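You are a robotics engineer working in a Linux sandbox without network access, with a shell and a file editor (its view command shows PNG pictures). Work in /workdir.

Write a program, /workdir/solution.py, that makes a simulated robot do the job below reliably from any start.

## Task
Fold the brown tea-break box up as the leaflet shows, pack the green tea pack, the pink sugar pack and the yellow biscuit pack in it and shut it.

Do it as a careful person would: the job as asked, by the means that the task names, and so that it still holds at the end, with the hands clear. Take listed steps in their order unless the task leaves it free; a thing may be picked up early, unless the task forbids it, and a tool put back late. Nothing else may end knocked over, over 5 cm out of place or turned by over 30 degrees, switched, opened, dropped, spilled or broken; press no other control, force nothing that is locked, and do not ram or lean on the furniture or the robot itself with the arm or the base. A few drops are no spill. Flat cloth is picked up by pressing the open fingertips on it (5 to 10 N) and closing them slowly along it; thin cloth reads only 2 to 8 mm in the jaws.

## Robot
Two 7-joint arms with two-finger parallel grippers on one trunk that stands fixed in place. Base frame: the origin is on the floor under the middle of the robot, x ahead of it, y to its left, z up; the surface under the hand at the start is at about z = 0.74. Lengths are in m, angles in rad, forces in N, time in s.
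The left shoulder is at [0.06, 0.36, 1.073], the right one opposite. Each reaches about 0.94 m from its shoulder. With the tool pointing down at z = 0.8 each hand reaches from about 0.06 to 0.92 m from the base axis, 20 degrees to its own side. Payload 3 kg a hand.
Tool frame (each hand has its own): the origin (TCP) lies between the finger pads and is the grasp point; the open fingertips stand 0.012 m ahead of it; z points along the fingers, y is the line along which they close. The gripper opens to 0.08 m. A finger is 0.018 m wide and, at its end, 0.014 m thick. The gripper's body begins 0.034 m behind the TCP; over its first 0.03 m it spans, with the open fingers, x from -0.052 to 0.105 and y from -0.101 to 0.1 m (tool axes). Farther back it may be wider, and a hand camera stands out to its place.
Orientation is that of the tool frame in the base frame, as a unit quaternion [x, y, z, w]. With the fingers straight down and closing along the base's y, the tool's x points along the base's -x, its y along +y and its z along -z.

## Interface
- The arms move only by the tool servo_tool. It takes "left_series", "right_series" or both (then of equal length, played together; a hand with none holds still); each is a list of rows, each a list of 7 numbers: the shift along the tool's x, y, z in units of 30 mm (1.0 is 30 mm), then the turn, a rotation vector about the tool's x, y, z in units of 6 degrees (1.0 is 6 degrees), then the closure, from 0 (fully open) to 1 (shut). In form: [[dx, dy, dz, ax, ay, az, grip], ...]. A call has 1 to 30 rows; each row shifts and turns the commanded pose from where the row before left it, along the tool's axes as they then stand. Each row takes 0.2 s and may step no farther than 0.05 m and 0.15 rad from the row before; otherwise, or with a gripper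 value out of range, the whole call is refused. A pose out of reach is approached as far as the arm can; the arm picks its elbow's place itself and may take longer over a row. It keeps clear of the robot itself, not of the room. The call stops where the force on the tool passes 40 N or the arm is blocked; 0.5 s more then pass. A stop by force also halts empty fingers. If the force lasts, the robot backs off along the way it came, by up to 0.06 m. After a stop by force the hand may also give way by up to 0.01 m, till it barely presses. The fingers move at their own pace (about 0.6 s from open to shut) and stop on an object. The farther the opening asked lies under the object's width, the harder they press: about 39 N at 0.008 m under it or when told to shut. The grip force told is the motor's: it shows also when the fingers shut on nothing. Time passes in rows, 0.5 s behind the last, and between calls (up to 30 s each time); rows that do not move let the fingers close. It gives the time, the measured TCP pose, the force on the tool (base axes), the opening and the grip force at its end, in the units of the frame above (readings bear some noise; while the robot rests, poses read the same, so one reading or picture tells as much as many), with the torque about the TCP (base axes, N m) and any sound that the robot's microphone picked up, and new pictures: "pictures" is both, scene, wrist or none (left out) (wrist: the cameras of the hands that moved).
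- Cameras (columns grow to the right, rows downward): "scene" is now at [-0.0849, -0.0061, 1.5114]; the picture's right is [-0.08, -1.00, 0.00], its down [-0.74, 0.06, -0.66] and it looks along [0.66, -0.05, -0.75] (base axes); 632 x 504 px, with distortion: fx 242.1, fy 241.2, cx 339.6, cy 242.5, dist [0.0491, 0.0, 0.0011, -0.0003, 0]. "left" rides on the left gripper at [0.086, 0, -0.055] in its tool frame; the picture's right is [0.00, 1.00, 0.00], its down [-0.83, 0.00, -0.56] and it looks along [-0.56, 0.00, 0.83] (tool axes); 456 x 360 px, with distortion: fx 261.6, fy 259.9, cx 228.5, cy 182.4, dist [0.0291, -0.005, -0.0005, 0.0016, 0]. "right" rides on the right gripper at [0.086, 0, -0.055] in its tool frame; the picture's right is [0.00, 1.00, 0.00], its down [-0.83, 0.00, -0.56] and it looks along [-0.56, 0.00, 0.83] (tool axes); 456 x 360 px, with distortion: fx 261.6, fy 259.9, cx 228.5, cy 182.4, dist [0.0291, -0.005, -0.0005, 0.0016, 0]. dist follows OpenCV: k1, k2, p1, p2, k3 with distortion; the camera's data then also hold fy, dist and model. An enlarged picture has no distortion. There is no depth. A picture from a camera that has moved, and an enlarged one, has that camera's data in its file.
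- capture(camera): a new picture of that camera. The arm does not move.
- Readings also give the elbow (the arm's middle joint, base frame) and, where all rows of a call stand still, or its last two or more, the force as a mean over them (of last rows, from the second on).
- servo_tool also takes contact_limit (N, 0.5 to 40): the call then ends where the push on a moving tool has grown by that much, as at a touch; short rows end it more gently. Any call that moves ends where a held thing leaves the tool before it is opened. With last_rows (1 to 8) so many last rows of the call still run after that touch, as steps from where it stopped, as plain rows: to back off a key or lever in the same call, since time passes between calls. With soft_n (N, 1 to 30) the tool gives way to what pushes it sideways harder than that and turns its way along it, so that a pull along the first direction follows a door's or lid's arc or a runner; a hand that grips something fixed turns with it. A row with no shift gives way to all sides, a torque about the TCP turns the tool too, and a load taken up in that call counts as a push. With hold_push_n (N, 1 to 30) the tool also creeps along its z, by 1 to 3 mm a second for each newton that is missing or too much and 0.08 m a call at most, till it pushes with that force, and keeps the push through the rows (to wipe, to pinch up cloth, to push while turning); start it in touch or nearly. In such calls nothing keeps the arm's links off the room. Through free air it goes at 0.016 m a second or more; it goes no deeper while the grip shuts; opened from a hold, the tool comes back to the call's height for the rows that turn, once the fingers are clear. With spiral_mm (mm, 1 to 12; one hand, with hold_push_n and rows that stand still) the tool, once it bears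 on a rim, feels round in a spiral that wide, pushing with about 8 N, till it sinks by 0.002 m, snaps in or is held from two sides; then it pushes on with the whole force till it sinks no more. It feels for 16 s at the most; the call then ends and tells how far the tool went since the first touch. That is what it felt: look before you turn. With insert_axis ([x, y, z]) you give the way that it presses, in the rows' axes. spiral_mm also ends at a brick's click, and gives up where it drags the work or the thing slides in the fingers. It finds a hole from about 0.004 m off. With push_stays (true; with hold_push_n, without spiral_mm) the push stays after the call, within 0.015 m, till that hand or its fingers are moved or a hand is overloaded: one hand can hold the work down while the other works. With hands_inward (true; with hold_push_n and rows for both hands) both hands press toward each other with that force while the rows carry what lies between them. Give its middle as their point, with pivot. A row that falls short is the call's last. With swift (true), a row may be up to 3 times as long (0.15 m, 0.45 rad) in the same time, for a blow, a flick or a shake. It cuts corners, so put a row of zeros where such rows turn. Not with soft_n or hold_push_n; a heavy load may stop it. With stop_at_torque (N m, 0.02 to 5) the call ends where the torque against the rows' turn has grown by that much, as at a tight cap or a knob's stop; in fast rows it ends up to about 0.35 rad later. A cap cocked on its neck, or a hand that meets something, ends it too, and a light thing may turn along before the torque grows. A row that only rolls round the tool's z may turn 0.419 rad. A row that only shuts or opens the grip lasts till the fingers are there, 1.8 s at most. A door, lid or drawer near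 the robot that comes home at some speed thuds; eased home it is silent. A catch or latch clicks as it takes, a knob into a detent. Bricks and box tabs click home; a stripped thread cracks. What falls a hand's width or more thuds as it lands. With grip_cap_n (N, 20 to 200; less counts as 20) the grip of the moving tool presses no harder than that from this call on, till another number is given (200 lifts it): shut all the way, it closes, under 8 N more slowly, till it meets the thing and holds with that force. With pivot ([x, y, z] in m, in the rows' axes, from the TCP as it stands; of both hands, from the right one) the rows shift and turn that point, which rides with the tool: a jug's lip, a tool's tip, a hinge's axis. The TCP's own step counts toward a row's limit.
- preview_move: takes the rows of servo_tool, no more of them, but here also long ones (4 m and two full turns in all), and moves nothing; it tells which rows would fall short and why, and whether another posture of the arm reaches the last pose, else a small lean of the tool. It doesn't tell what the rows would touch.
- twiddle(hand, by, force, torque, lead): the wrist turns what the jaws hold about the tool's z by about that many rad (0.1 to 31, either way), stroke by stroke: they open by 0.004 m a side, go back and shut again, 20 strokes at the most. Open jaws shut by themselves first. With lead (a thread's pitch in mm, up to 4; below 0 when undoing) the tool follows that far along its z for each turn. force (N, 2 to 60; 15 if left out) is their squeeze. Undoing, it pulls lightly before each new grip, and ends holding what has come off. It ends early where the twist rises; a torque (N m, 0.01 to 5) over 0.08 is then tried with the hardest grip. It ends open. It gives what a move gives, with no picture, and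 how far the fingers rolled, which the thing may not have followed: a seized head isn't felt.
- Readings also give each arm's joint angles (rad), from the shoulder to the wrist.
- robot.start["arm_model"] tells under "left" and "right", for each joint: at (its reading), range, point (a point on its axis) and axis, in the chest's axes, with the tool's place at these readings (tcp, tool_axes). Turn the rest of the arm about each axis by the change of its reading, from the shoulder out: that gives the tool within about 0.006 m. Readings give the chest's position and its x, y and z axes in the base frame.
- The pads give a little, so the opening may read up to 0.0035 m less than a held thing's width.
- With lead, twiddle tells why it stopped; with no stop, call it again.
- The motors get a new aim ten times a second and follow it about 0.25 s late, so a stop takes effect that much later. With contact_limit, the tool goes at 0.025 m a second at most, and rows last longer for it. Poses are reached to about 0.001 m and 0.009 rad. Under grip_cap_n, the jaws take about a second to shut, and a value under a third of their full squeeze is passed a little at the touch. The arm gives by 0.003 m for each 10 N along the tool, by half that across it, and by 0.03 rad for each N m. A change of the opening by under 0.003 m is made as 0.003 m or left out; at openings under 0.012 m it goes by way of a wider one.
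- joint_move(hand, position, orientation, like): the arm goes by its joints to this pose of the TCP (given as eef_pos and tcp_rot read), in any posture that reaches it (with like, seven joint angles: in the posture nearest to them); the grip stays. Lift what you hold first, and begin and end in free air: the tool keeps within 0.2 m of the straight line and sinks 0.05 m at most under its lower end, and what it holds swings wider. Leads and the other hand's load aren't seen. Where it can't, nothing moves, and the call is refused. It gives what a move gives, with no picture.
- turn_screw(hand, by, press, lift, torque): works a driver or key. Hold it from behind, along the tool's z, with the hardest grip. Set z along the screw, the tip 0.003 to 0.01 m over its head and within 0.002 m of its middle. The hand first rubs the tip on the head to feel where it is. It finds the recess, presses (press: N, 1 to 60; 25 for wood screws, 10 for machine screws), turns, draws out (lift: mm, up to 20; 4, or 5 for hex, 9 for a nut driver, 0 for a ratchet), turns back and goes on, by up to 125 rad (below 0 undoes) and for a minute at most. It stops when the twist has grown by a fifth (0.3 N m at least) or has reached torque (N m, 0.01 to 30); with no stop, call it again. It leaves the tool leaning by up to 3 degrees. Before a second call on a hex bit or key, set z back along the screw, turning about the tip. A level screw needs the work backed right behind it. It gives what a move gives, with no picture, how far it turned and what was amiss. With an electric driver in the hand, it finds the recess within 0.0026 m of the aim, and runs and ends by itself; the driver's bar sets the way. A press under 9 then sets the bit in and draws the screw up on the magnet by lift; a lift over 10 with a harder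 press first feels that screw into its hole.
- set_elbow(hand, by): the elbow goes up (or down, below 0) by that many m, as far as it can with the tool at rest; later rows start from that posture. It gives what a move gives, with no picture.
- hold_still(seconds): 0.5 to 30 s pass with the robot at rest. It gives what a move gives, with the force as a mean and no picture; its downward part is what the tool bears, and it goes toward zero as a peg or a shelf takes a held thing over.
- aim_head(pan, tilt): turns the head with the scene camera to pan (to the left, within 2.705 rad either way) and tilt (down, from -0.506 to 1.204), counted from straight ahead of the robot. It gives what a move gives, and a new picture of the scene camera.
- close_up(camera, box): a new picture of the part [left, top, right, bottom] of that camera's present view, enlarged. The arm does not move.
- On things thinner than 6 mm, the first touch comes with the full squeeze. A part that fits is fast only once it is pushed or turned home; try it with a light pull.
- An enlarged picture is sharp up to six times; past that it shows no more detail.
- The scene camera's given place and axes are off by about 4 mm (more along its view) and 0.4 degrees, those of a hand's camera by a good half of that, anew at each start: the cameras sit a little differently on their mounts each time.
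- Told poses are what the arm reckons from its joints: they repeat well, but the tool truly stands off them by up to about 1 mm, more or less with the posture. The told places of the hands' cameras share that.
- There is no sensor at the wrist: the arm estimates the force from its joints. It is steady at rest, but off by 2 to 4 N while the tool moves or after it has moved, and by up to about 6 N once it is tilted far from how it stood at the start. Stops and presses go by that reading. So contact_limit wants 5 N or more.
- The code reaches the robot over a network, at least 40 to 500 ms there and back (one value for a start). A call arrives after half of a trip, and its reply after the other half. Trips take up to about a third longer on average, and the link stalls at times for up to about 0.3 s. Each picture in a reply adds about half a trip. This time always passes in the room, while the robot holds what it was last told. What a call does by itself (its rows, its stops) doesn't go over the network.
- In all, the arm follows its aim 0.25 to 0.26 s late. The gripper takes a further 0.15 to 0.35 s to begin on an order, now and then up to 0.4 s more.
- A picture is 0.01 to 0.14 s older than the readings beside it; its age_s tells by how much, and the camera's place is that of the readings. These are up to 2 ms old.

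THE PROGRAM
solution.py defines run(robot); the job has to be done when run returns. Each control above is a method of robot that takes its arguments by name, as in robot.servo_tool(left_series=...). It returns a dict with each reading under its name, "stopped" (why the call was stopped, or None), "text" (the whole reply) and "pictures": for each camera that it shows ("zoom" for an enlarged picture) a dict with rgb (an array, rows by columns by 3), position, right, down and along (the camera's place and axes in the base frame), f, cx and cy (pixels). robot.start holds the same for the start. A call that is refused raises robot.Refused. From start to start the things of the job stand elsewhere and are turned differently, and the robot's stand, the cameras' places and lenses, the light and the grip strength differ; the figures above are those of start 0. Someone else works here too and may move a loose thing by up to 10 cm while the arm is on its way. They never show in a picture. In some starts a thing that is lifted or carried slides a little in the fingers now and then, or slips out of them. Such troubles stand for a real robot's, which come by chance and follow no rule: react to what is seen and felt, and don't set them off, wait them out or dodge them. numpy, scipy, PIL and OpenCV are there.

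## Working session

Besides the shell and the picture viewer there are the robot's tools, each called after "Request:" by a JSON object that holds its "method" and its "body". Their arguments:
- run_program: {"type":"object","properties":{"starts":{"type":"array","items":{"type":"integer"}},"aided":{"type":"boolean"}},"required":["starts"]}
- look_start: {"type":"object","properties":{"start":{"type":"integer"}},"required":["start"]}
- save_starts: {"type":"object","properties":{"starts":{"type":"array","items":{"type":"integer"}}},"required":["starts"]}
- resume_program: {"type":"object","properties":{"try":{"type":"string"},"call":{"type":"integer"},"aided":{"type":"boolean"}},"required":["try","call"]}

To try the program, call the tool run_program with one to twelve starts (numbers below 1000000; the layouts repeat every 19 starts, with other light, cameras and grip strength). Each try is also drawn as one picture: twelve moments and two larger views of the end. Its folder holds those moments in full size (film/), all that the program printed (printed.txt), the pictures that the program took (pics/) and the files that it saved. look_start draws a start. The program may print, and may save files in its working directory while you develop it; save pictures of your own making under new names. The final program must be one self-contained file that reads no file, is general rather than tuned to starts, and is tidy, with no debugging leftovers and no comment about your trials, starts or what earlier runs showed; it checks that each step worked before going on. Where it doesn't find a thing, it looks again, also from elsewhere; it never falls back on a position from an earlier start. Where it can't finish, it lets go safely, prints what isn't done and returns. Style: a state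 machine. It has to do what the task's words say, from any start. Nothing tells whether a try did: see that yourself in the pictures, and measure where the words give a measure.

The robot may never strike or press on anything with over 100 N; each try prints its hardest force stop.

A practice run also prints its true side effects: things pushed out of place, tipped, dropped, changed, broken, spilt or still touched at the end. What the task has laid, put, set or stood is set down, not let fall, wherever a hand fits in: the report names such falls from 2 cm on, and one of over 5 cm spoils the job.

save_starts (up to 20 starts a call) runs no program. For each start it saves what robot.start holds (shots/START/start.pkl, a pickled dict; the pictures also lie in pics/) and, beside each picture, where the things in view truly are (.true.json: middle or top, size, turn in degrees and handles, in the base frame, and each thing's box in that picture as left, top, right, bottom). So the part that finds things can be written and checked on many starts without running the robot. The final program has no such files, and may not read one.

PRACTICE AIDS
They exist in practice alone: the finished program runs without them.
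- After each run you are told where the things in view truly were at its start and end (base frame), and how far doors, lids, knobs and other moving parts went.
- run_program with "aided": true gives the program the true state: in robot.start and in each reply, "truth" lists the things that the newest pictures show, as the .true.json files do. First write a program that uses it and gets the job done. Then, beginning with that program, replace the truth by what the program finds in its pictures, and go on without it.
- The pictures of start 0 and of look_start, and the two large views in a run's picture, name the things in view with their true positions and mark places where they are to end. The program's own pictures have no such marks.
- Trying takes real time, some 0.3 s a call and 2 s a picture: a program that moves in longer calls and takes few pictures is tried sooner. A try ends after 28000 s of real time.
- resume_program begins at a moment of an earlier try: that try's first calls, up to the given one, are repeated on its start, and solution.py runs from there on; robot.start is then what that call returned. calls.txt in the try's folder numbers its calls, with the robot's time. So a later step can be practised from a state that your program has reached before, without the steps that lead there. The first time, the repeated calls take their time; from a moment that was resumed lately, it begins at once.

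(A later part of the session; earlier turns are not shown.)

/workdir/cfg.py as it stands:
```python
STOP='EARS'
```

```bash
cd /workdir; sed -n 340,660p parts/e_job.py; cat devtail.py
```

```text
        arms.go(side, edge(rest, bite, 20, depth=20), speed=30)
        arms.go(side, *(edge(rest + share * (39 - rest), bite, 20 + 2 * share, depth=20 + 5 * share)
                        for share in (0.25, 0.5, 0.75, 1)), speed=50)
        arms.go(side, *(edge(39, bite, 22, gap, 25) for gap in range(72, -1, -8)),
                edge(39, bite + 3, 22, 0, 25).lasting(3))
        if arms.gap(side) < 1.2:
            raise Trouble("the front wall is not between the fingers")
        self.grip, self.held_at = grip._replace(reach=50), box
        self.unpin(-side)
        self.park(-side)
        arms.go(side, *(on_front_wall(box, self.grip, angle, base=base)
                        for base, angle in ((30, 72), (23, 80), (15, 88), (4, 90))), speed=80)
        self.shape.update(front=90, back=13)
        self.seat()
        arms.go(side, *map(self.holding, (100, 110, 120)), speed=80, spin=23)
        arms.wait(7)
        arms.go(side, *map(self.holding, (105, 90, 75)), speed=100)
        self.shape["front"] = 75
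        self.release_front()
        self.park()
        self.shape["front"] = 63
        self.look(unsure={"back": range(0, 30, 3), "front": range(0, 80, 8)})
        if self.shape["front"] < 45:
            raise Trouble("the front wall does not stay up")
        return State.PLACE_BLANK

    def place_blank(self):
        """Slide the blank square in front of the robot, with new grips where one will not do."""
        self.look()
        box, goal = self.box, self.flat_place()
        if abs(wrap(box.yaw - goal.yaw)) < 5 and np.linalg.norm(box.origin - goal.origin) < 30:
            return State.BACK_WALL
        places = drag_places(box, goal, self.area[1, 0] - 15, self.shape)
        for grip, angle, count in dragging_options(places, self.shape["front"]):
            stages = [on_front_wall(box, grip, angle).backed(50), on_front_wall(box, grip, angle)]
            stages += [on_front_wall(place, grip, 85) for place in places[:count][::-3][::-1]]
            if self.arms.can_follow([{grip.side: pose} for pose in stages]):
                self.take_front(grip, angle)
                self.drag([self.held_at] + places[1:count], 85)
                self.release_front()
                self.park()
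                return State.PLACE_BLANK
        raise Trouble("no hand can turn the blank")

    def back_wall(self):
        """Hold a flap down, swing the lid up and press the back wall far over the base."""
        self.look(unsure={"back": range(0, 110, 4)})
        arms, box, start = self.arms, self.box, self.shape["back"]
        if start > 85:
            return State.EARS
        start = start if start < 30 else min(start - 6, 65)
        arms.arrive({-1: [on_flap(box, -1, 70)], 1: [behind_lid(box, 1, start, -14).raised(110)]})
        box = self.confirm_box(HAND)
        self.pin(-1, lambda z: on_flap(box, -1, z), CARD, -22 * EZ)

        def lid(angle, bite=3):
            return behind_lid(box, 1, angle, bite, under=12 * (angle < 65))

        arms.go(1, lid(start, -14), speed=120)
        arms.go(1, lid(start), speed=30)
        arms.go(1, *map(lid, np.linspace(start, max(start, 40), 4)), speed=60)
        arms.go(1, *(lid(angle) for angle in range(50, 141, 10) if angle > start), speed=120)
        arms.go(1, on_back(box, 1, 140, 140), on_back(box, 1, 138, 52), speed=80)
        for angle in (146, 152, 158, 164):
            arms.go(1, on_back(box, 1, angle, 52), speed=30)
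            if arms.force(1)[2] > 22:
                break
        arms.wait(12)
        arms.go(1, on_back(box, 1, 138, 52), on_back(box, 1, 135, 140), *map(lid, range(130, 69, -10)), speed=120)
        arms.go(1, lid(70).moved(box.way(110, 10)))
        self.unpin(-1, 110)
        self.park()
        self.shape.update({"back": 97, "lid": 2, "left back ear": -35, "right back ear": -35, "right wing": 5})
        self.look(unsure={"back": range(10, 110, 4)})
        if self.shape["back"] < 85:
            raise Trouble("the back wall does not stay up")
        return State.EARS

    def ears(self):
        """One hand holds the box; a finger of the other sweeps the ears of its side inward."""
        sides = [side for side in (1, -1) if min(self.shape[part(side, ear)] for ear in EAR_STROKES) < 70]
        if not sides:
            return State.SIDE_WALLS
        arms, side = self.arms, sides[0]
        self.hold_box(-side, 50 * side)
        self.look([-side], share=0.3)
        box = self.box
        if self.shape[part(side, "back ear")] < -8:
            arms.go(side, behind_ear(box, side, 108, 110, 215), behind_ear(box, side, 108, 45, 140))
            arms.go(side, behind_ear(box, side, 106), behind_ear(box, side, 42), speed=80)
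            arms.wait(4)
            arms.go(side, behind_ear(box, side, 65), behind_ear(box, side, 65, 45, 175), speed=100)
            arms.go(side, aside(box, side))
            self.shape[part(side, "back ear")] = 10
        arms.go(side, abreast(box, side))
        for ear, wall in (("front ear", self.shape["front"]), ("back ear", 90)):
            if self.shape[part(side, ear)] < 70:
                stroke = ear_stroke(box, side, ear, wall)
                arms.arrive({side: stroke[:1]})
                arms.go(side, *stroke[1:], speed=80, spin=29)
                arms.wait(5)
                arms.go(side, *stroke[-2:-6:-1], stroke[-5].moved(box.way(side * 50, -10, 50)), speed=150)
                self.shape[part(side, ear)] = 89
        self.shape["back"] = 87
        arms.go(side, abreast(box, side))
        self.look(HAND, share=0.3)
        return State.EARS

    def side_walls(self):
        """Lift a flap, roll it over the ears and squeeze it till its tabs click into the base."""
        sides = [side for side in (-1, 1) if side not in self.locked]
        if not sides:
            return State.PACK
        arms, side = self.arms, sides[0]
        self.hold_box(-side, 50 * side)
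        arms.go(side, abreast(self.box, side))
        self.look(HAND, share=0.3)
        box, wall = self.box, 90 if self.locked else 80

        def finger(x, z):
            return inner_finger(box, side, (side * x, -30, z), 42, 14)

        def jaws(x, z, gap):
            return box.pose((side * x, -30, z), -EZ, -EY, gap)

        if not self.locked:
            def on_ear(y, z):
                return inner_finger(box, side, (side * 108, y, z), 0, 0, lean=25)

            arms.go(side, on_ear(10, 90))
            arms.go(side, on_ear(20, 62), on_ear(18, 50), on_ear(20, 62), speed=35)
            arms.go(side, on_ear(10, 90), abreast(box, side))
        arms.arrive({side: [finger(244, 70), finger(244, 22)]})
        arms.move({side: [finger(244, 4)], -side: [self.holding(wall + 3).raised(22)]}, speed=50)
        idle, x = arms.force(side), 238.5
        while x > 233.5:
            x -= 1.3
            arms.go(side, finger(x, 4), speed=20)
            if (arms.force(side) - idle) @ box.way(side, 0) > 3.8:
                break
        arms.move({side: [finger(x - 1, 4), finger(x - 2.5, 4)],
                   -side: [self.holding(wall + 2).raised(11), self.holding(wall).pushing(-15 * EZ)]}, speed=30)
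        arms.go(side, finger(x - 6, 14), finger(x - 13, 30), finger(205, 56), finger(180, 82), finger(150, 98),
                finger(125, 104), speed=55)
        self.shape["front"] = 90
        arms.move({side: [finger(116, 105), finger(110, 106)],
                   -side: [self.holding((wall + 90) / 2), self.holding().pushing(-15 * EZ)]}, speed=50)
        arms.go(side, *(finger(102 + 38 * cos(a), 68 + 38 * sin(a)) for a in (90, 105, 120, 135)), speed=60)
        arms.go(side, jaws(100, 90, 42), jaws(86, 84, 42), jaws(87, 76, 50), jaws(87, 24, 50), speed=35)
        arms.sounds.clear()
        arms.go(side, jaws(89, 24, 34).lasting(3), jaws(93, 24, 26).lasting(2), jaws(96, 24, 18).lasting(2),
                jaws(100, 24, 0).lasting(6))
        for z in (18, 15, 13, 11):
            if "click" in str(arms.sounds) or arms.force(side)[2] > 31:
                break
            arms.go(side, jaws(100, z, 0), speed=12)
        arms.go(side, jaws(100, 22, 0), speed=30, loose=True)
        arms.go(side, jaws(100, 24, 30).lasting(4), jaws(100, 90, 30), abreast(box, side), loose=True)
        self.shape.update({part(side, "outer"): 90, part(side, "top"): 81, part(side, "inner"): 98, "back": 90})
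        if "click" not in str(arms.sounds):
            raise Trouble(f"the {HAND[side]} wall's tabs did not click")
        self.locked.add(side)
        if len(self.locked) == 2:
            self.park(side)
            self.drag(drag_places(self.held_at, self.work_place()), 90)
            self.release_front()
            self.park()
        return State.SIDE_WALLS

    def pack(self):
        """Lay the packs side by side on the base, clear of the walls where the lid's flaps go."""
        names = [name for name in SLOTS if name not in self.packed]
        if not names:
            return State.WINGS
        arms, name = self.arms, names[0]
        slot, (length, width, _) = SLOTS[name], PACKS[name]
        self.look()
        side = self.pick(name, slot.pick_z)
        box = self.box

        def carrying(x, y, z, tilt=slot.tilt, gap=0):
            return box.pose((x, y - 8, z), leaning(EX, tilt), -EY, gap)

        lane, aim = carrying(side * 305, -15, CARRY_Z, 0), arms.aim[side]
        outside = vec(aim.pos[0], -side * max(-side * aim.pos[1], -side * lane.pos[1]), aim.pos[2])
        arms.go(side, aim._replace(pos=outside), aim._replace(pos=lane.pos), lane, speed=180)
        self.check_load(name)
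        self.look([side], share=0.3)
        box = self.box
        arms.arrive({side: [carrying(side * 240, -15, 95, 0), carrying(slot.down_x, 0, 95)]})
        self.check_load(name)
        self.eyes.from_hand(side)
        y = min(8, 56.5 - length / 2)
        arms.go(side, carrying(slot.down_x, 0, 45), speed=60)
        arms.go(side, carrying(slot.down_x, 0, slot.final_z), carrying(slot.final_x, y, slot.final_z), speed=25)
        free = carrying(slot.final_x, y, slot.final_z, gap=width + 5)
        arms.go(side, free.lasting(5), free.backed(70), carrying(0, -10, 100, 0, OPEN), loose=True)
        self.carrier = None
        self.eyes.from_hand(side)
        arms.go(side, carrying(side * 300, -40, 150, 0, OPEN))
        self.park()
        self.packed.add(name)
        return State.PACK

    def wings(self):
        """Sweep each wing forward and pinch it against the lid; crease the tuck flap a little."""
        sides = [side for side in (-1, 1) if self.shape[part(side, "wing")] < 65]
        if not sides:
            return State.SHUT
        arms, side = self.arms, sides[0]
        first = len(sides) == 2
        self.hold_box(-side, 0, *((68, 10) if first else (30, 3)))
        arms.go(side, aside(self.box, side))
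        self.look(HAND, share=0.3)
        box = self.box

        def wing(x, y, gap, z=136):
            return at_wing(box, side, x, y, gap, z)

        arms.arrive({side: [wing(190, -20, OPEN, 170), wing(185, 88, OPEN, 170), wing(132, 88, OPEN)]})
        arms.go(side, wing(132, 62, OPEN), wing(127, 42, OPEN), wing(114, 27, 64), wing(98, 22, 45), speed=80)
        arms.go(side, wing(72, 24, 45), *(wing(72, 62 - gap, gap) for gap in (36, 32, 28, 24)),
                wing(72, 42, 20).lasting(4), speed=60)
        arms.wait(6)
        arms.go(side, wing(74, 30, 36).lasting(3), wing(125, 28, 36), wing(190, 0, 36, 170), speed=120, loose=True)
        self.shape[part(side, "wing")] = 82
        if first:
            def tuck(lid, slant, gap=0):
                return over_lid(box, side, on_tuck(lid, slant, 40, 0), slant, gap, 45, lean=10)

            over = tuck(90, 0, 40).raised(45)
            arms.arrive({side: [over.moved(box.way(side * 130, 0)), over]})
            arms.go(side, tuck(90, 0, 40), tuck(90, 0).lasting(6), speed=100)
            arms.go(side, tuck(96, 10), tuck(103, 21), tuck(110, 32), speed=80, spin=23)
            arms.wait(3)
            arms.go(side, tuck(100, 28), tuck(90, 24), tuck(85, 26), speed=80, spin=23)
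            over = tuck(85, 26, 30).backed(45)
            arms.go(side, tuck(85, 26, 30).lasting(3), over, over.moved(box.way(side * 130, 0)), loose=True)
            self.shape["tuck"] = 21
        arms.go(side, aside(box, side))
        self.look(HAND, share=0.3)
        return State.WINGS

    def shut(self):
        """Bend the tuck flap under, carry the lid down so that the flap goes in, and press it shut."""
        arms = self.arms
        if self.grip:
            self.release_front()
        self.park()
        self.look()
        box = self.box

        def palm(y, z):
            return over_lid(box, 1, (y, z + 6.5), 0, OPEN, 72, lean=20, spot=(0, -34))

        def on_flap(y, z, gap):
            return over_lid(box, 1, (y, z), -38, gap, 35, spot=(-1, 12))

        def closing(lid, y, z):
            return astride(box, 1, (y, z), on_lid(lid, 55))

        arms.arrive({-1: [on_rim(box, -1, 125, 150, -110), on_rim(box, -1, 95, y=-75)]})
        box = self.confirm_box([-1])
        self.pin(-1, lambda z: on_rim(box, -1, z), 63.5, -20 * EZ)
        arms.arrive({1: [palm(20, 295).moved(box.way(140, 0)), palm(52, 295), palm(52, 250)]})
        arms.go(1, palm(56, 222), palm(66, 203), palm(80, 186), palm(90, 175), speed=45)
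        arms.wait(4)
        arms.go(1, palm(66, 186), palm(30, 196), palm(10, 208), palm(14, 212), palm(22, 265), speed=80)
        arms.go(1, on_flap(36, 222, 74))
        arms.go(1, on_flap(36, 200, 74), on_flap(32, 186, 74), on_flap(22, 174, 70), on_flap(16, 164, 66),
                pinching_lid(box, 1, 86).lasting(4), pinching_lid(box, 1, 79), pinching_lid(box, 1, 72),
                speed=40, loose=True)
        arms.go(-1, on_rim(box, -1, 68), speed=20)
        arms.go(-1, on_rim(box, -1, 85, y=-80), on_rim(box, -1, 125, 250, -70))
        self.pins.clear()
        arms.go(1, *(pinching_lid(box, 1, lid).raised(-1) for lid in (64, 56, 48, 40, 32)),
                speed=50, spin=17, loose=True)
        arms.go(1, closing(26, -46, 72), closing(21, -48, 71), closing(16, -53, 72).lasting(2),
                closing(13, -60, 76).lasting(2), closing(10, -70, 80).lasting(2), closing(3, -72, 79),
                speed=20, spin=17, loose=True)
        arms.go(1, closing(-4, -72, 74), speed=10, loose=True)
        arms.wait(8)
        arms.go(1, closing(12, -72, 90), speed=20, loose=True)
        arms.go(1, closing(12, -72, 90).raised(80))
        self.park()
        self.shape.update({"lid": 91, "tuck": 90, "left wing": 90, "right wing": 90})
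        self.look(unsure={"lid": range(0, 95, 5)})
        if self.shape["lid"] < 86:
            raise Trouble("the lid does not stay shut")
        return State.DONE

    def step(self, state):
        return getattr(self, state.name.lower())()


def run(robot):
    job, state, setbacks = Job(robot), State.SURVEY, Counter()
    while state is not State.DONE:
        try:
            state = job.step(state)
        except (Trouble, robot.Refused) as trouble:
            print(f"Trying to {state.value}: {trouble}.")
            setbacks[state] += 1
            job.let_go()
            if setbacks[state] > 3:
                states = list(State)
                print("Not done:", "; ".join(left.value for left in states[states.index(state):-1]))
                return
# ---------------------------------------------------------------- development only
import pickle, glob, time, traceback, sys
np.set_printoptions(precision=1, suppress=True, linewidth=200)
CFG=dict(STOP=None,RETRY=0,VERBOSE=0,FROM=None,AT=None)
exec(open('/workdir/cfg.py').read(),CFG)
_log=open('log.txt','w')
def log(*a): print(*a,file=_log,flush=True)
NAMES={'front wall':'front','back wall':'back','lid':'lid','tuck flap':'tuck'}
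for _s in ('left','right'):
    NAMES.update({f'{_s} outer wall':f'{_s} outer',f'{_s} inner wall':f'{_s} inner',f'{_s} wall top':f'{_s} top',f'{_s} lid wing':f'{_s} wing',f'{_s} back ear':f'{_s} back ear',f'{_s} front ear':f'{_s} front ear'})
def short(n): return ''.join({'left':'l','right':'r','front':'F','back':'B','ear':'e','outer':'O','inner':'I','top':'T','lid':'L','wing':'w','tuck':'K'}[w] for w in n.split())
def true_shape(T):
    out={}; ts={t['name'][20:]:t for t in T if 'tea-break' in t['name']}
    for k,t in ts.items():
        if k in NAMES: out[NAMES[k]]=t['now']
    if '' in ts:
        b=ts['']; out.update(x=b['centre'][0]*1000,y=b['centre'][1]*1000,yaw=b['yaw'],tilt=b['tilt'])
        ey=vec(-sin(b['yaw']),cos(b['yaw']),0)
        for wall,sg in (('back',1),('front',-1)):
            for sd in ('left','right'):
                k=f'{sd} {wall} ear'
                if wall not in out and k in ts:
                    ax=np.array(ts[k]['axis'])*(1 if k[0]=='l' else -1)*sg; out[wall]=heading(ax@ey*sg,ax[2])
    for t in T:
        if t['name'].endswith(' pack'): out[t['name'].split()[0]]=(t['centre'][0]*1000,t['centre'][1]*1000,t['centre'][2]*1000,t['yaw'],t.get('tilt',0))
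    return out
class Spy:
    def __init__(s,robot,n0=0): s.r=robot; s.start=robot.start; s.Refused=robot.Refused; s.n=n0; s.truth={}; s.pics=[]; s.t=robot.start['t']; s.job=None; s.ey=0; s.fmax=0
    def __getattr__(s,name):
        def f(**k):
            r=getattr(s.r,name)(**k); s.n+=1; s.t=r.get('t',s.t)
            if r.get('pictures'):
                T=true_shape(r.get('truth',[])); s.truth.update(T); s.pics.append((s.n,k.get('camera'),T))
            if name=='preview_move' and 'fall short' in r['text']: log('   preview:',r['text'].replace('\n',' ').replace(' hand would fall short','')[:170])
            if r.get('heard'): log(f'   [{s.n}] heard',r['heard'])
            if r.get('stopped') and not k.get('contact_limit'): log(f'   [{s.n}] stopped',r['stopped'][:110])
            if 'right_elbow' in r:
                s.ey=min(s.ey,r['right_elbow'][1]); s.fmax=max(s.fmax,*(np.linalg.norm(r[h+'_wrist_force']) for h in HAND.values()))
                if name=='servo_tool' and s.job and s.job.shape:
                    B=s.job.box; line=f'   [{s.n}] L{sys._getframe(2).f_lineno if 0 else where()}'
                    for h in HAND.values():
                        if h+'_series' in k:
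                            R=Rotation.from_quat(r[h+'_tcp_rot']).as_matrix(); tip=B.local(np.array(r[h+'_eef_pos'])*1000+R[:,2]*12)
                            line+=f" {h[0]}({tip[0]:.1f},{tip[1]:.1f},{tip[2]:.1f}) F{fm(B.axes.T@r[h+'_wrist_force'])} g{r[h+'_finger_gap']*1000:.1f} j{r[h+'_joint angles'][3]:.1f},{r[h+'_joint angles'][5]:.1f},{r[h+'_joint angles'][6]:.1f} e{r[h+'_elbow'][1]:.2f}"
                    print(line,file=_moves,flush=True)
            return r
        return f
_moves=open('moves.txt','w')
def where():
    return '>'.join(f'{f.name}:{f.lineno}' for f in traceback.extract_stack() if hasattr(Job,f.name) and f.name not in('step','<lambda>') and f.filename==__file__ and f.lineno<TAIL)
TAIL=where.__code__.co_firstlineno-60
def fm(v,k=0): return '('+','.join(f'{x:.{k}f}' for x in v)+')'
class P(pickle.Pickler):
    def persistent_id(s,o):
        if isinstance(o,Spy): return 'robot'
        if isinstance(o,type) and globals().get(o.__name__) is o and o.__module__==Job.__module__: return o.__name__
class U(pickle.Unpickler):
    def persistent_load(s,p): return s.spy if p=='robot' else globals()[p]
_fit=Job.fit; LOOKS=[]
def fit(self,views,shape,unsure):
    spy=self.arms.robot; f=_fit(self,views,shape,unsure); pics=spy.pics[-len(views):]; T={}
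    for p in pics: T.update(p[2])
    LOOKS.append(dict(where=where(),pics=[p[:2] for p in pics],prior=shape,unsure=unsure,fit=f.shape,truth=T,mounts={k:v.copy() for k,v in self.eyes.mounts.items()}))
    pickle.dump(LOOKS,open('looks.pkl','wb'))
    fo,so=sum(f.support.values()); S=f.shape
    e=f"err{fm((S['x']-T['x'],S['y']-T['y'],wrap(S['yaw']-T['yaw'])),1)}"+(f" tilt{T['tilt']}" if T['tilt'] else '') if 'x' in T else ''
    log(f"  [{spy.n}] look {fo:.0f}/{so:.0f} d{f.doubt['x']:.1f},{f.doubt['y']:.1f},{f.doubt['yaw']:.1f} {fm((S['x'],S['y'],S['yaw']))} {e}",
        *[f"{short(k)}={S[k]:.0f}"+(f"/{T[k]:.0f}" if k in T else '') for k in FLAT if (abs(S[k])>2.5 or abs(T.get(k,0))>2.5) and not (k.split()[0] in [HAND[s] for s in self.locked] and k[-4:]!='wing')],
        *[f"{n[0]}{fm(self.box.local(T[n][:3]))}/{wrap(T[n][3]-S['yaw']-90,0,180):.0f}/{T[n][4]}" for n in self.packed if n in T])
    return f
Job.fit=fit
def run(robot):
    spy=Spy(robot); state=State.SURVEY; setbacks=Counter()
    if robot.start['t']>0:
        for fn in sorted(glob.glob(f"/workdir/runs/{CFG['FROM']}*/state_*.pkl")):
            u=U(open(fn,'rb')); u.spy=spy; t=u.load()
            if abs(t-robot.start['t'])<0.11: break
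        else: raise RuntimeError('no state')
        spy.n,state,job=u.load(); job.arms.reading=robot.start; log('resumed',fn)
        if CFG['AT']: state=State[CFG['AT']]
    else: job=Job(spy)
    spy.job=job; t0=time.time()
    if 'hook' in CFG: CFG['hook'](globals(),job)
    while state is not State.DONE:
        log(f'[{spy.n}] t={spy.t:.0f} {state.name} (elbow {spy.ey:.2f}, Fmax {spy.fmax:.0f})'); spy.ey=spy.fmax=0
        with open(f'state_{spy.n:04d}_{state.name}.pkl','wb') as f: p=P(f); p.dump(spy.t); p.dump((spy.n,state,job))
        if state.name==CFG['STOP']: break
        try:
            before=state; state=job.step(state)
            if before is State.SURVEY:
                T=spy.truth; S=job.shape; log('  area',job.area.T.ravel(),'z',S['z'],*job.eyes.mounts.values(),*[f"{n[0]}{fm(p.origin[:2])}"+(fm(p.origin[:2]-T[n][:2]) if n in T else '') for n,p in job.packs.items()])
        except (Trouble,robot.Refused) as e:
            tb=[f for f in traceback.extract_tb(e.__traceback__) if f.lineno<TAIL and hasattr(Job,f.name)]
            log(f'  [{spy.n}] TROUBLE',type(e).__name__,str(e)[:150],'@',*[f'{f.name}:{f.lineno}' for f in tb]); setbacks[state]+=1
            if job.shape:
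                job.box_views(HAND); T=spy.truth; log('    truth',*[f'{short(k)}={T[k]:.0f}' for k in FLAT if abs(T.get(k,0))>2.5],fm([T.get(k,0) for k in('x','y','yaw','tilt')]))
            if setbacks[state]>CFG['RETRY']+2*isinstance(e,Moved): break
            job.let_go()
    log(f'[{spy.n}] t={spy.t:.0f} END {state.name} real {time.time()-t0:.0f} (elbow {spy.ey:.2f}, Fmax {spy.fmax:.0f})')
```

```bash
cd /workdir; cat runs/069_start1/log.txt; cat runs/069_start1/moves.txt | cut -c1-170; cat mont.py last.sh; cat dev.py
```

```text
[0] t=0 SURVEY (elbow 0.00, Fmax 0)
  area [ 346.  772. -246.  358.] z 740.0 [ 3.8  3.9 -0.5 -0.  -0.   0.1] [-1.5 -2.1 -5.   0.1 -0.1  0. ] [ 1.6 -0.9  2.8 -0.1  0.1  0.1] p(529,-310)(2,1) y(622,-223)(2,2) g(767,264)(3,2)
[11] t=17 CLEAR_TABLE (elbow -0.36, Fmax 3)
[11] t=17 FRONT_WALL (elbow 0.00, Fmax 0)
  [12] look 1528/1544 d0.4,0.2,0.1 (455,22,-88) err(-0.7,-0.1,-0.4)
  [17] look 872/1732 d0.2,0.3,0.1 (455,22,-89) err(-1.4,-0.0,-0.5)
  [50] look 784/1464 d1.0,0.7,0.2 (454,20,-89) err(-1.4,1.0,-0.6) tilt12 F=48/81
  [51] look 1200/1884 d0.2,0.6,0.1 (472,23,-89) err(16.6,3.5,-0.6) tilt12 F=57/81 B=-16/0 L=17 lBe=-5/0
[51] t=84 PLACE_BLANK (elbow -0.31, Fmax 20)
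  [52] look 1192/1880 d0.2,0.6,0.1 (471,22,-89) err(16.2,3.2,-0.6) tilt12 F=57/81 B=-17/0 L=20 K=-4
[52] t=84 BACK_WALL (elbow 0.00, Fmax 0)
  [53] look 796/1796 d0.2,1.0,0.2 (471,17,-89) err(16.4,-1.7,-0.6) tilt12 F=57/81 B=83/0 L=22 K=-6 lBe=-3/0
  [54] look 824/1832 d0.2,1.1,0.2 (472,18,-89) err(16.7,-0.8,-0.6) tilt12 F=57/81 B=85/0 L=20 K=-5 lBe=-3/0 lw=3
  [54] TROUBLE Trouble the box is not seen clearly @ step:1494 back_wall:1248 look:943
    truth F=81 (455,19,-88,12)
[57] t=84 END BACK_WALL real 176 (elbow 0.00, Fmax 0)
   [14] Lfront_wall:1179 l(-19.9,89.1,74.7) F(0,-2,1) g79.9 j1.6,1.3,0.5 e0.28 r(44.5,-87.8,71.7) F(1,-1,-0) g79.9 j2.5,0.4,-0.4 e-0.28
   [18] Lfront_wall:1185>pin:987 l(-20.0,89.3,21.4) F(-0,-3,1) g79.9 j1.6,1.2,0.5 e0.27
   [19] Lfront_wall:1185>pin:988 l(-20.6,89.2,11.6) F(0,-1,2) g79.9 j1.6,1.2,0.5 e0.27
   [20] Lfront_wall:1185>pin:990 l(-19.8,88.4,7.7) F(-2,-3,19) g79.9 j1.6,1.2,0.5 e0.27
   [21] Lfront_wall:1188 r(44.6,-87.7,16.2) F(0,-2,1) g79.9 j2.5,0.3,-0.2 e-0.26
   [22] Lfront_wall:1189 r(44.7,-87.2,6.3) F(0,-0,0) g79.9 j2.5,0.2,-0.1 e-0.25
   [23] Lfront_wall:1190 r(44.5,-87.6,2.0) F(1,-1,1) g79.9 j2.5,0.2,-0.1 e-0.25
   [24] Lfront_wall:1193 r(44.8,-80.2,2.6) F(0,-4,1) g79.9 j2.4,0.2,-0.2 e-0.25
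   [25] Lfront_wall:1193 r(44.8,-79.9,2.4) F(2,-7,1) g79.9 j2.4,0.2,-0.2 e-0.25
   [26] Lfront_wall:1193 r(45.3,-79.0,8.6) F(2,-5,-1) g79.9 j2.5,0.3,-0.2 e-0.26
   [27] Lfront_wall:1193 r(45.0,-78.6,19.2) F(-1,-6,-0) g79.9 j2.5,0.3,-0.2 e-0.26
   [28] Lfront_wall:1193 r(45.1,-77.2,31.9) F(3,-7,-0) g79.9 j2.5,0.3,-0.1 e-0.26
   [29] Lfront_wall:1193 r(44.8,-74.2,48.4) F(2,-7,1) g79.9 j2.5,0.3,-0.1 e-0.27
   [30] Lfront_wall:1193 r(44.9,-69.1,67.8) F(3,-8,1) g79.9 j2.5,0.3,-0.1 e-0.27
   [31] Lfront_wall:1193 r(44.6,-62.1,86.3) F(2,-9,1) g79.9 j2.5,0.3,-0.1 e-0.28
   [32] Lfront_wall:1193 r(44.7,-52.9,104.2) F(-0,-6,1) g79.9 j2.5,0.3,-0.1 e-0.28
   [34] Lfront_wall:1200 r(44.8,-94.2,54.5) F(1,-1,1) g79.9 j2.5,0.3,0.5 e-0.25
   [35] Lfront_wall:1201 r(44.5,-85.5,25.3) F(0,-2,3) g79.9 j2.5,0.3,0.6 e-0.24
   [36] Lfront_wall:1202 r(44.6,-71.0,23.7) F(2,-2,1) g79.9 j2.4,0.3,0.6 e-0.24
   [37] Lfront_wall:1203 r(44.8,-31.9,103.8) F(2,-2,0) g79.9 j2.5,0.3,0.2 e-0.27
   [38] Lfront_wall:1205 r(44.4,-65.5,87.2) F(2,1,2) g8.6 j2.5,0.3,0.4 e-0.27
   [39] Lfront_wall:1210>unpin:996 l(-19.6,86.4,13.0) F(0,-1,0) g79.9 j1.6,1.2,0.5 e0.27
   [40] Lfront_wall:1210>unpin:997 l(-20.1,86.5,69.7) F(1,-1,0) g79.9 j1.7,1.2,0.5 e0.28
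   [41] Lfront_wall:1211>park:982 l(-377.8,4.0,228.2) F(1,-1,0) g79.9 j2.7,0.8,-0.1 e0.35
   [42] Lfront_wall:1212 r(44.4,-57.9,48.9) F(1,-1,4) g6.5 j2.4,0.4,-0.5 e-0.27
   [43] Lfront_wall:1215>seat:1028 r(44.6,-57.7,33.9) F(0,-2,2) g2.9 j2.4,0.3,-0.4 e-0.27
   [44] Lfront_wall:1216 r(44.9,-43.3,29.6) F(-0,-1,2) g2.9 j2.1,0.9,-0.9 e-0.30
   [46] Lfront_wall:1218 r(44.7,-68.5,32.9) F(0,-1,2) g2.9 j2.5,0.2,0.2 e-0.23
   [47] Lfront_wall:1220>release_front:1035 r(44.8,-68.3,32.9) F(-0,-1,2) g2.9 j2.5,0.2,0.2 e-0.23
   [48] Lfront_wall:1220>release_front:1040 r(45.1,-80.1,139.9) F(1,-1,1) g39.6 j2.6,0.4,-0.3 e-0.29
   [49] Lfront_wall:1221>park:982 r(420.8,-14.8,228.0) F(1,-1,0) g79.6 j2.6,1.1,-0.8 e-0.12
#!/usr/bin/env python3
"""mont.py run [cols] [width] [ids...] -> /tmp/m.png"""
import sys, glob, os
from PIL import Image, ImageDraw
run=sys.argv[1]
d=sorted(glob.glob(f'/workdir/runs/{int(run):03d}_*'))[0]
cols=int(sys.argv[2]) if len(sys.argv)>2 else 3
w=int(sys.argv[3]) if len(sys.argv)>3 else 500
fs=[f for f in sorted(glob.glob(d+'/pics/*.png')) if not os.path.basename(f).startswith('000')]
if len(sys.argv)>4:
    sel=[]
    for a in sys.argv[4:]:
        if ':' in a:
            i,j=a.split(':'); sel+=fs[int(i) if i else None:int(j) if j else None]
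        else: sel.append(fs[int(a)])
    fs=sel
if not fs: print("no pictures"); sys.exit()
h=int(w*0.795); rows=(len(fs)+cols-1)//cols
W=Image.new('RGB',(cols*w,rows*h))
for i,f in enumerate(fs):
    im=Image.open(f).convert('RGB').resize((w,h),Image.LANCZOS)
    ImageDraw.Draw(im).text((3,3),os.path.basename(f)[:-4],fill=(255,255,0))
    W.paste(im,((i%cols)*w,(i//cols)*h))
W.save('/tmp/m.png'); print(len(fs),W.size)
#!/bin/bash
# last.sh [cols width ids...]: log of the newest run, and a montage
d=$(ls -d /workdir/runs/* | tail -1); echo $d; cat $d/log.txt; n=$(basename $d | cut -c1-3)
if [ -n "$1" ]; then python3 /workdir/mont.py $((10#$n)) "$@"; fi
"""helpers for offline work"""
import sys, json, glob, pickle, numpy as np, cv2
from PIL import Image
np.set_printoptions(precision=1, suppress=True, linewidth=200)
def parts(*names):
    ns={}
    for f in sorted(glob.glob('/workdir/parts/*.py')):
        if not names or f.split('/')[-1][0] in names: exec(compile(open(f).read(),f,'exec'),ns)
    return ns
def pic(f):
    c=json.load(open(f.replace('.png','.json')))
    c={k:(np.array(v) if isinstance(v,list) else v) for k,v in c.items()}
    c['rgb']=np.array(Image.open(f).convert('RGB')); return c
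def shot(i): return pickle.load(open(f'/workdir/shots/{i}/start.pkl','rb'))
def shot_truth(i):
    T=json.load(open(f'/workdir/shots/{i}/pics/000_scene.true.json'))['things']; return T
def true_pose(T):
    b=[t for t in T if t['name'].endswith('tea-break box')]
    if not b: return None
    b=b[0]; yaw=b['yaw']
    return b['centre'][0]*1000,b['centre'][1]*1000,yaw
def sheet(ims,cols,f='/tmp/m.png',w=None):
    ims=[np.dstack([i]*3) if i.ndim==2 else i for i in ims]
    h0,w0=ims[0].shape[:2]
    if w: h0,w0=int(h0*w/w0),w
    ims=[cv2.resize(np.ascontiguousarray(i).astype(np.uint8),(w0,h0),interpolation=cv2.INTER_AREA) for i in ims]
    while len(ims)%cols: ims.append(ims[0]*0)
    Image.fromarray(np.vstack([np.hstack(ims[i:i+cols]) for i in range(0,len(ims),cols)])).save(f)
def overlay(ns,view,shape,reach=2.5,k=2):
    o=ns['Outline'](view,shape); o.match(reach)
    im=cv2.resize(view.picture['rgb'],None,fx=k,fy=k,interpolation=cv2.INTER_CUBIC)
    im=np.clip(im*1.25,0,255).astype(np.uint8)
    for p,s,off,g in zip(o.pixels,o.seen,o.offset,o.grain):
        cv2.circle(im,tuple(np.int32((p*k+(k-1)/2)*8)),8,(0,255,0) if s and abs(off*g)<1.6 else (255,0,0),-1,shift=3)
    return im
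PIV={'lid wing':(92,177),'inner wall':(173.1,0),'outer wall':(103.3,0),'wall top':(166.3,0),'back ear':(100,90.5),'front ear':(100,-90.5)}
def fine_pose(T):
    """x,y,yaw of the flat blank from all hinge pivots"""
    x,y,yaw=true_pose(T); A=[(0,0)];Bp=[(x,y)]
    for t in T:
        n=t['name'][20:]
        for k,p in PIV.items():
            if n.endswith(k) and 'pivot' in t and 'ear' not in k and 'wing' not in k: A.append((p[0]*(1 if n[0]=='r' else -1),p[1])); Bp.append(np.array(t['pivot'][:2])*1000)
    A=np.array(A,float);Bp=np.array(Bp); a=A-A.mean(0); b=Bp-Bp.mean(0)
    th=np.arctan2((a[:,0]*b[:,1]-a[:,1]*b[:,0]).sum(),(a*b).sum()); R=np.array([[np.cos(th),-np.sin(th)],[np.sin(th),np.cos(th)]])
    return (*(Bp.mean(0)-R@A.mean(0)),np.degrees(th))
def load_views(ns,d,mounts):
    fs=[f for f in sorted(glob.glob(f'/workdir/runs/{d}/pics/*.png')) if '/000' not in f]
    return [ns['View']({'zoom':'scene'}.get(k:=f.split('_')[-1][:-4],k),pic(f),mounts) for f in fs]
```

```bash
cd /workdir; ls runs/069_start1/pics | tr '\n' ' '; python3 mont.py 69 3 520 -6:
```

```text
000_left.json 000_left.png 000_right.json 000_right.png 000_scene.json 000_scene.png 002_zoom.json 002_zoom.png 003_zoom.json 003_zoom.png 006_left.json 006_left.png 007_right.json 007_right.png 010_left.json 010_left.png 011_right.json 011_right.png 014_zoom.json 014_zoom.png 015_zoom.json 015_zoom.png 019_zoom.json 019_zoom.png 020_left.json 020_left.png 021_right.json 021_right.png 064_zoom.json 064_zoom.png 065_zoom.json 065_zoom.png 066_zoom.json 066_zoom.png 067_zoom.json 067_zoom.png 068_zoom.json 068_zoom.png 069_zoom.json 069_zoom.png 070_left.json 070_left.png 071_right.json 071_right.png 6 (1560, 826)
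```

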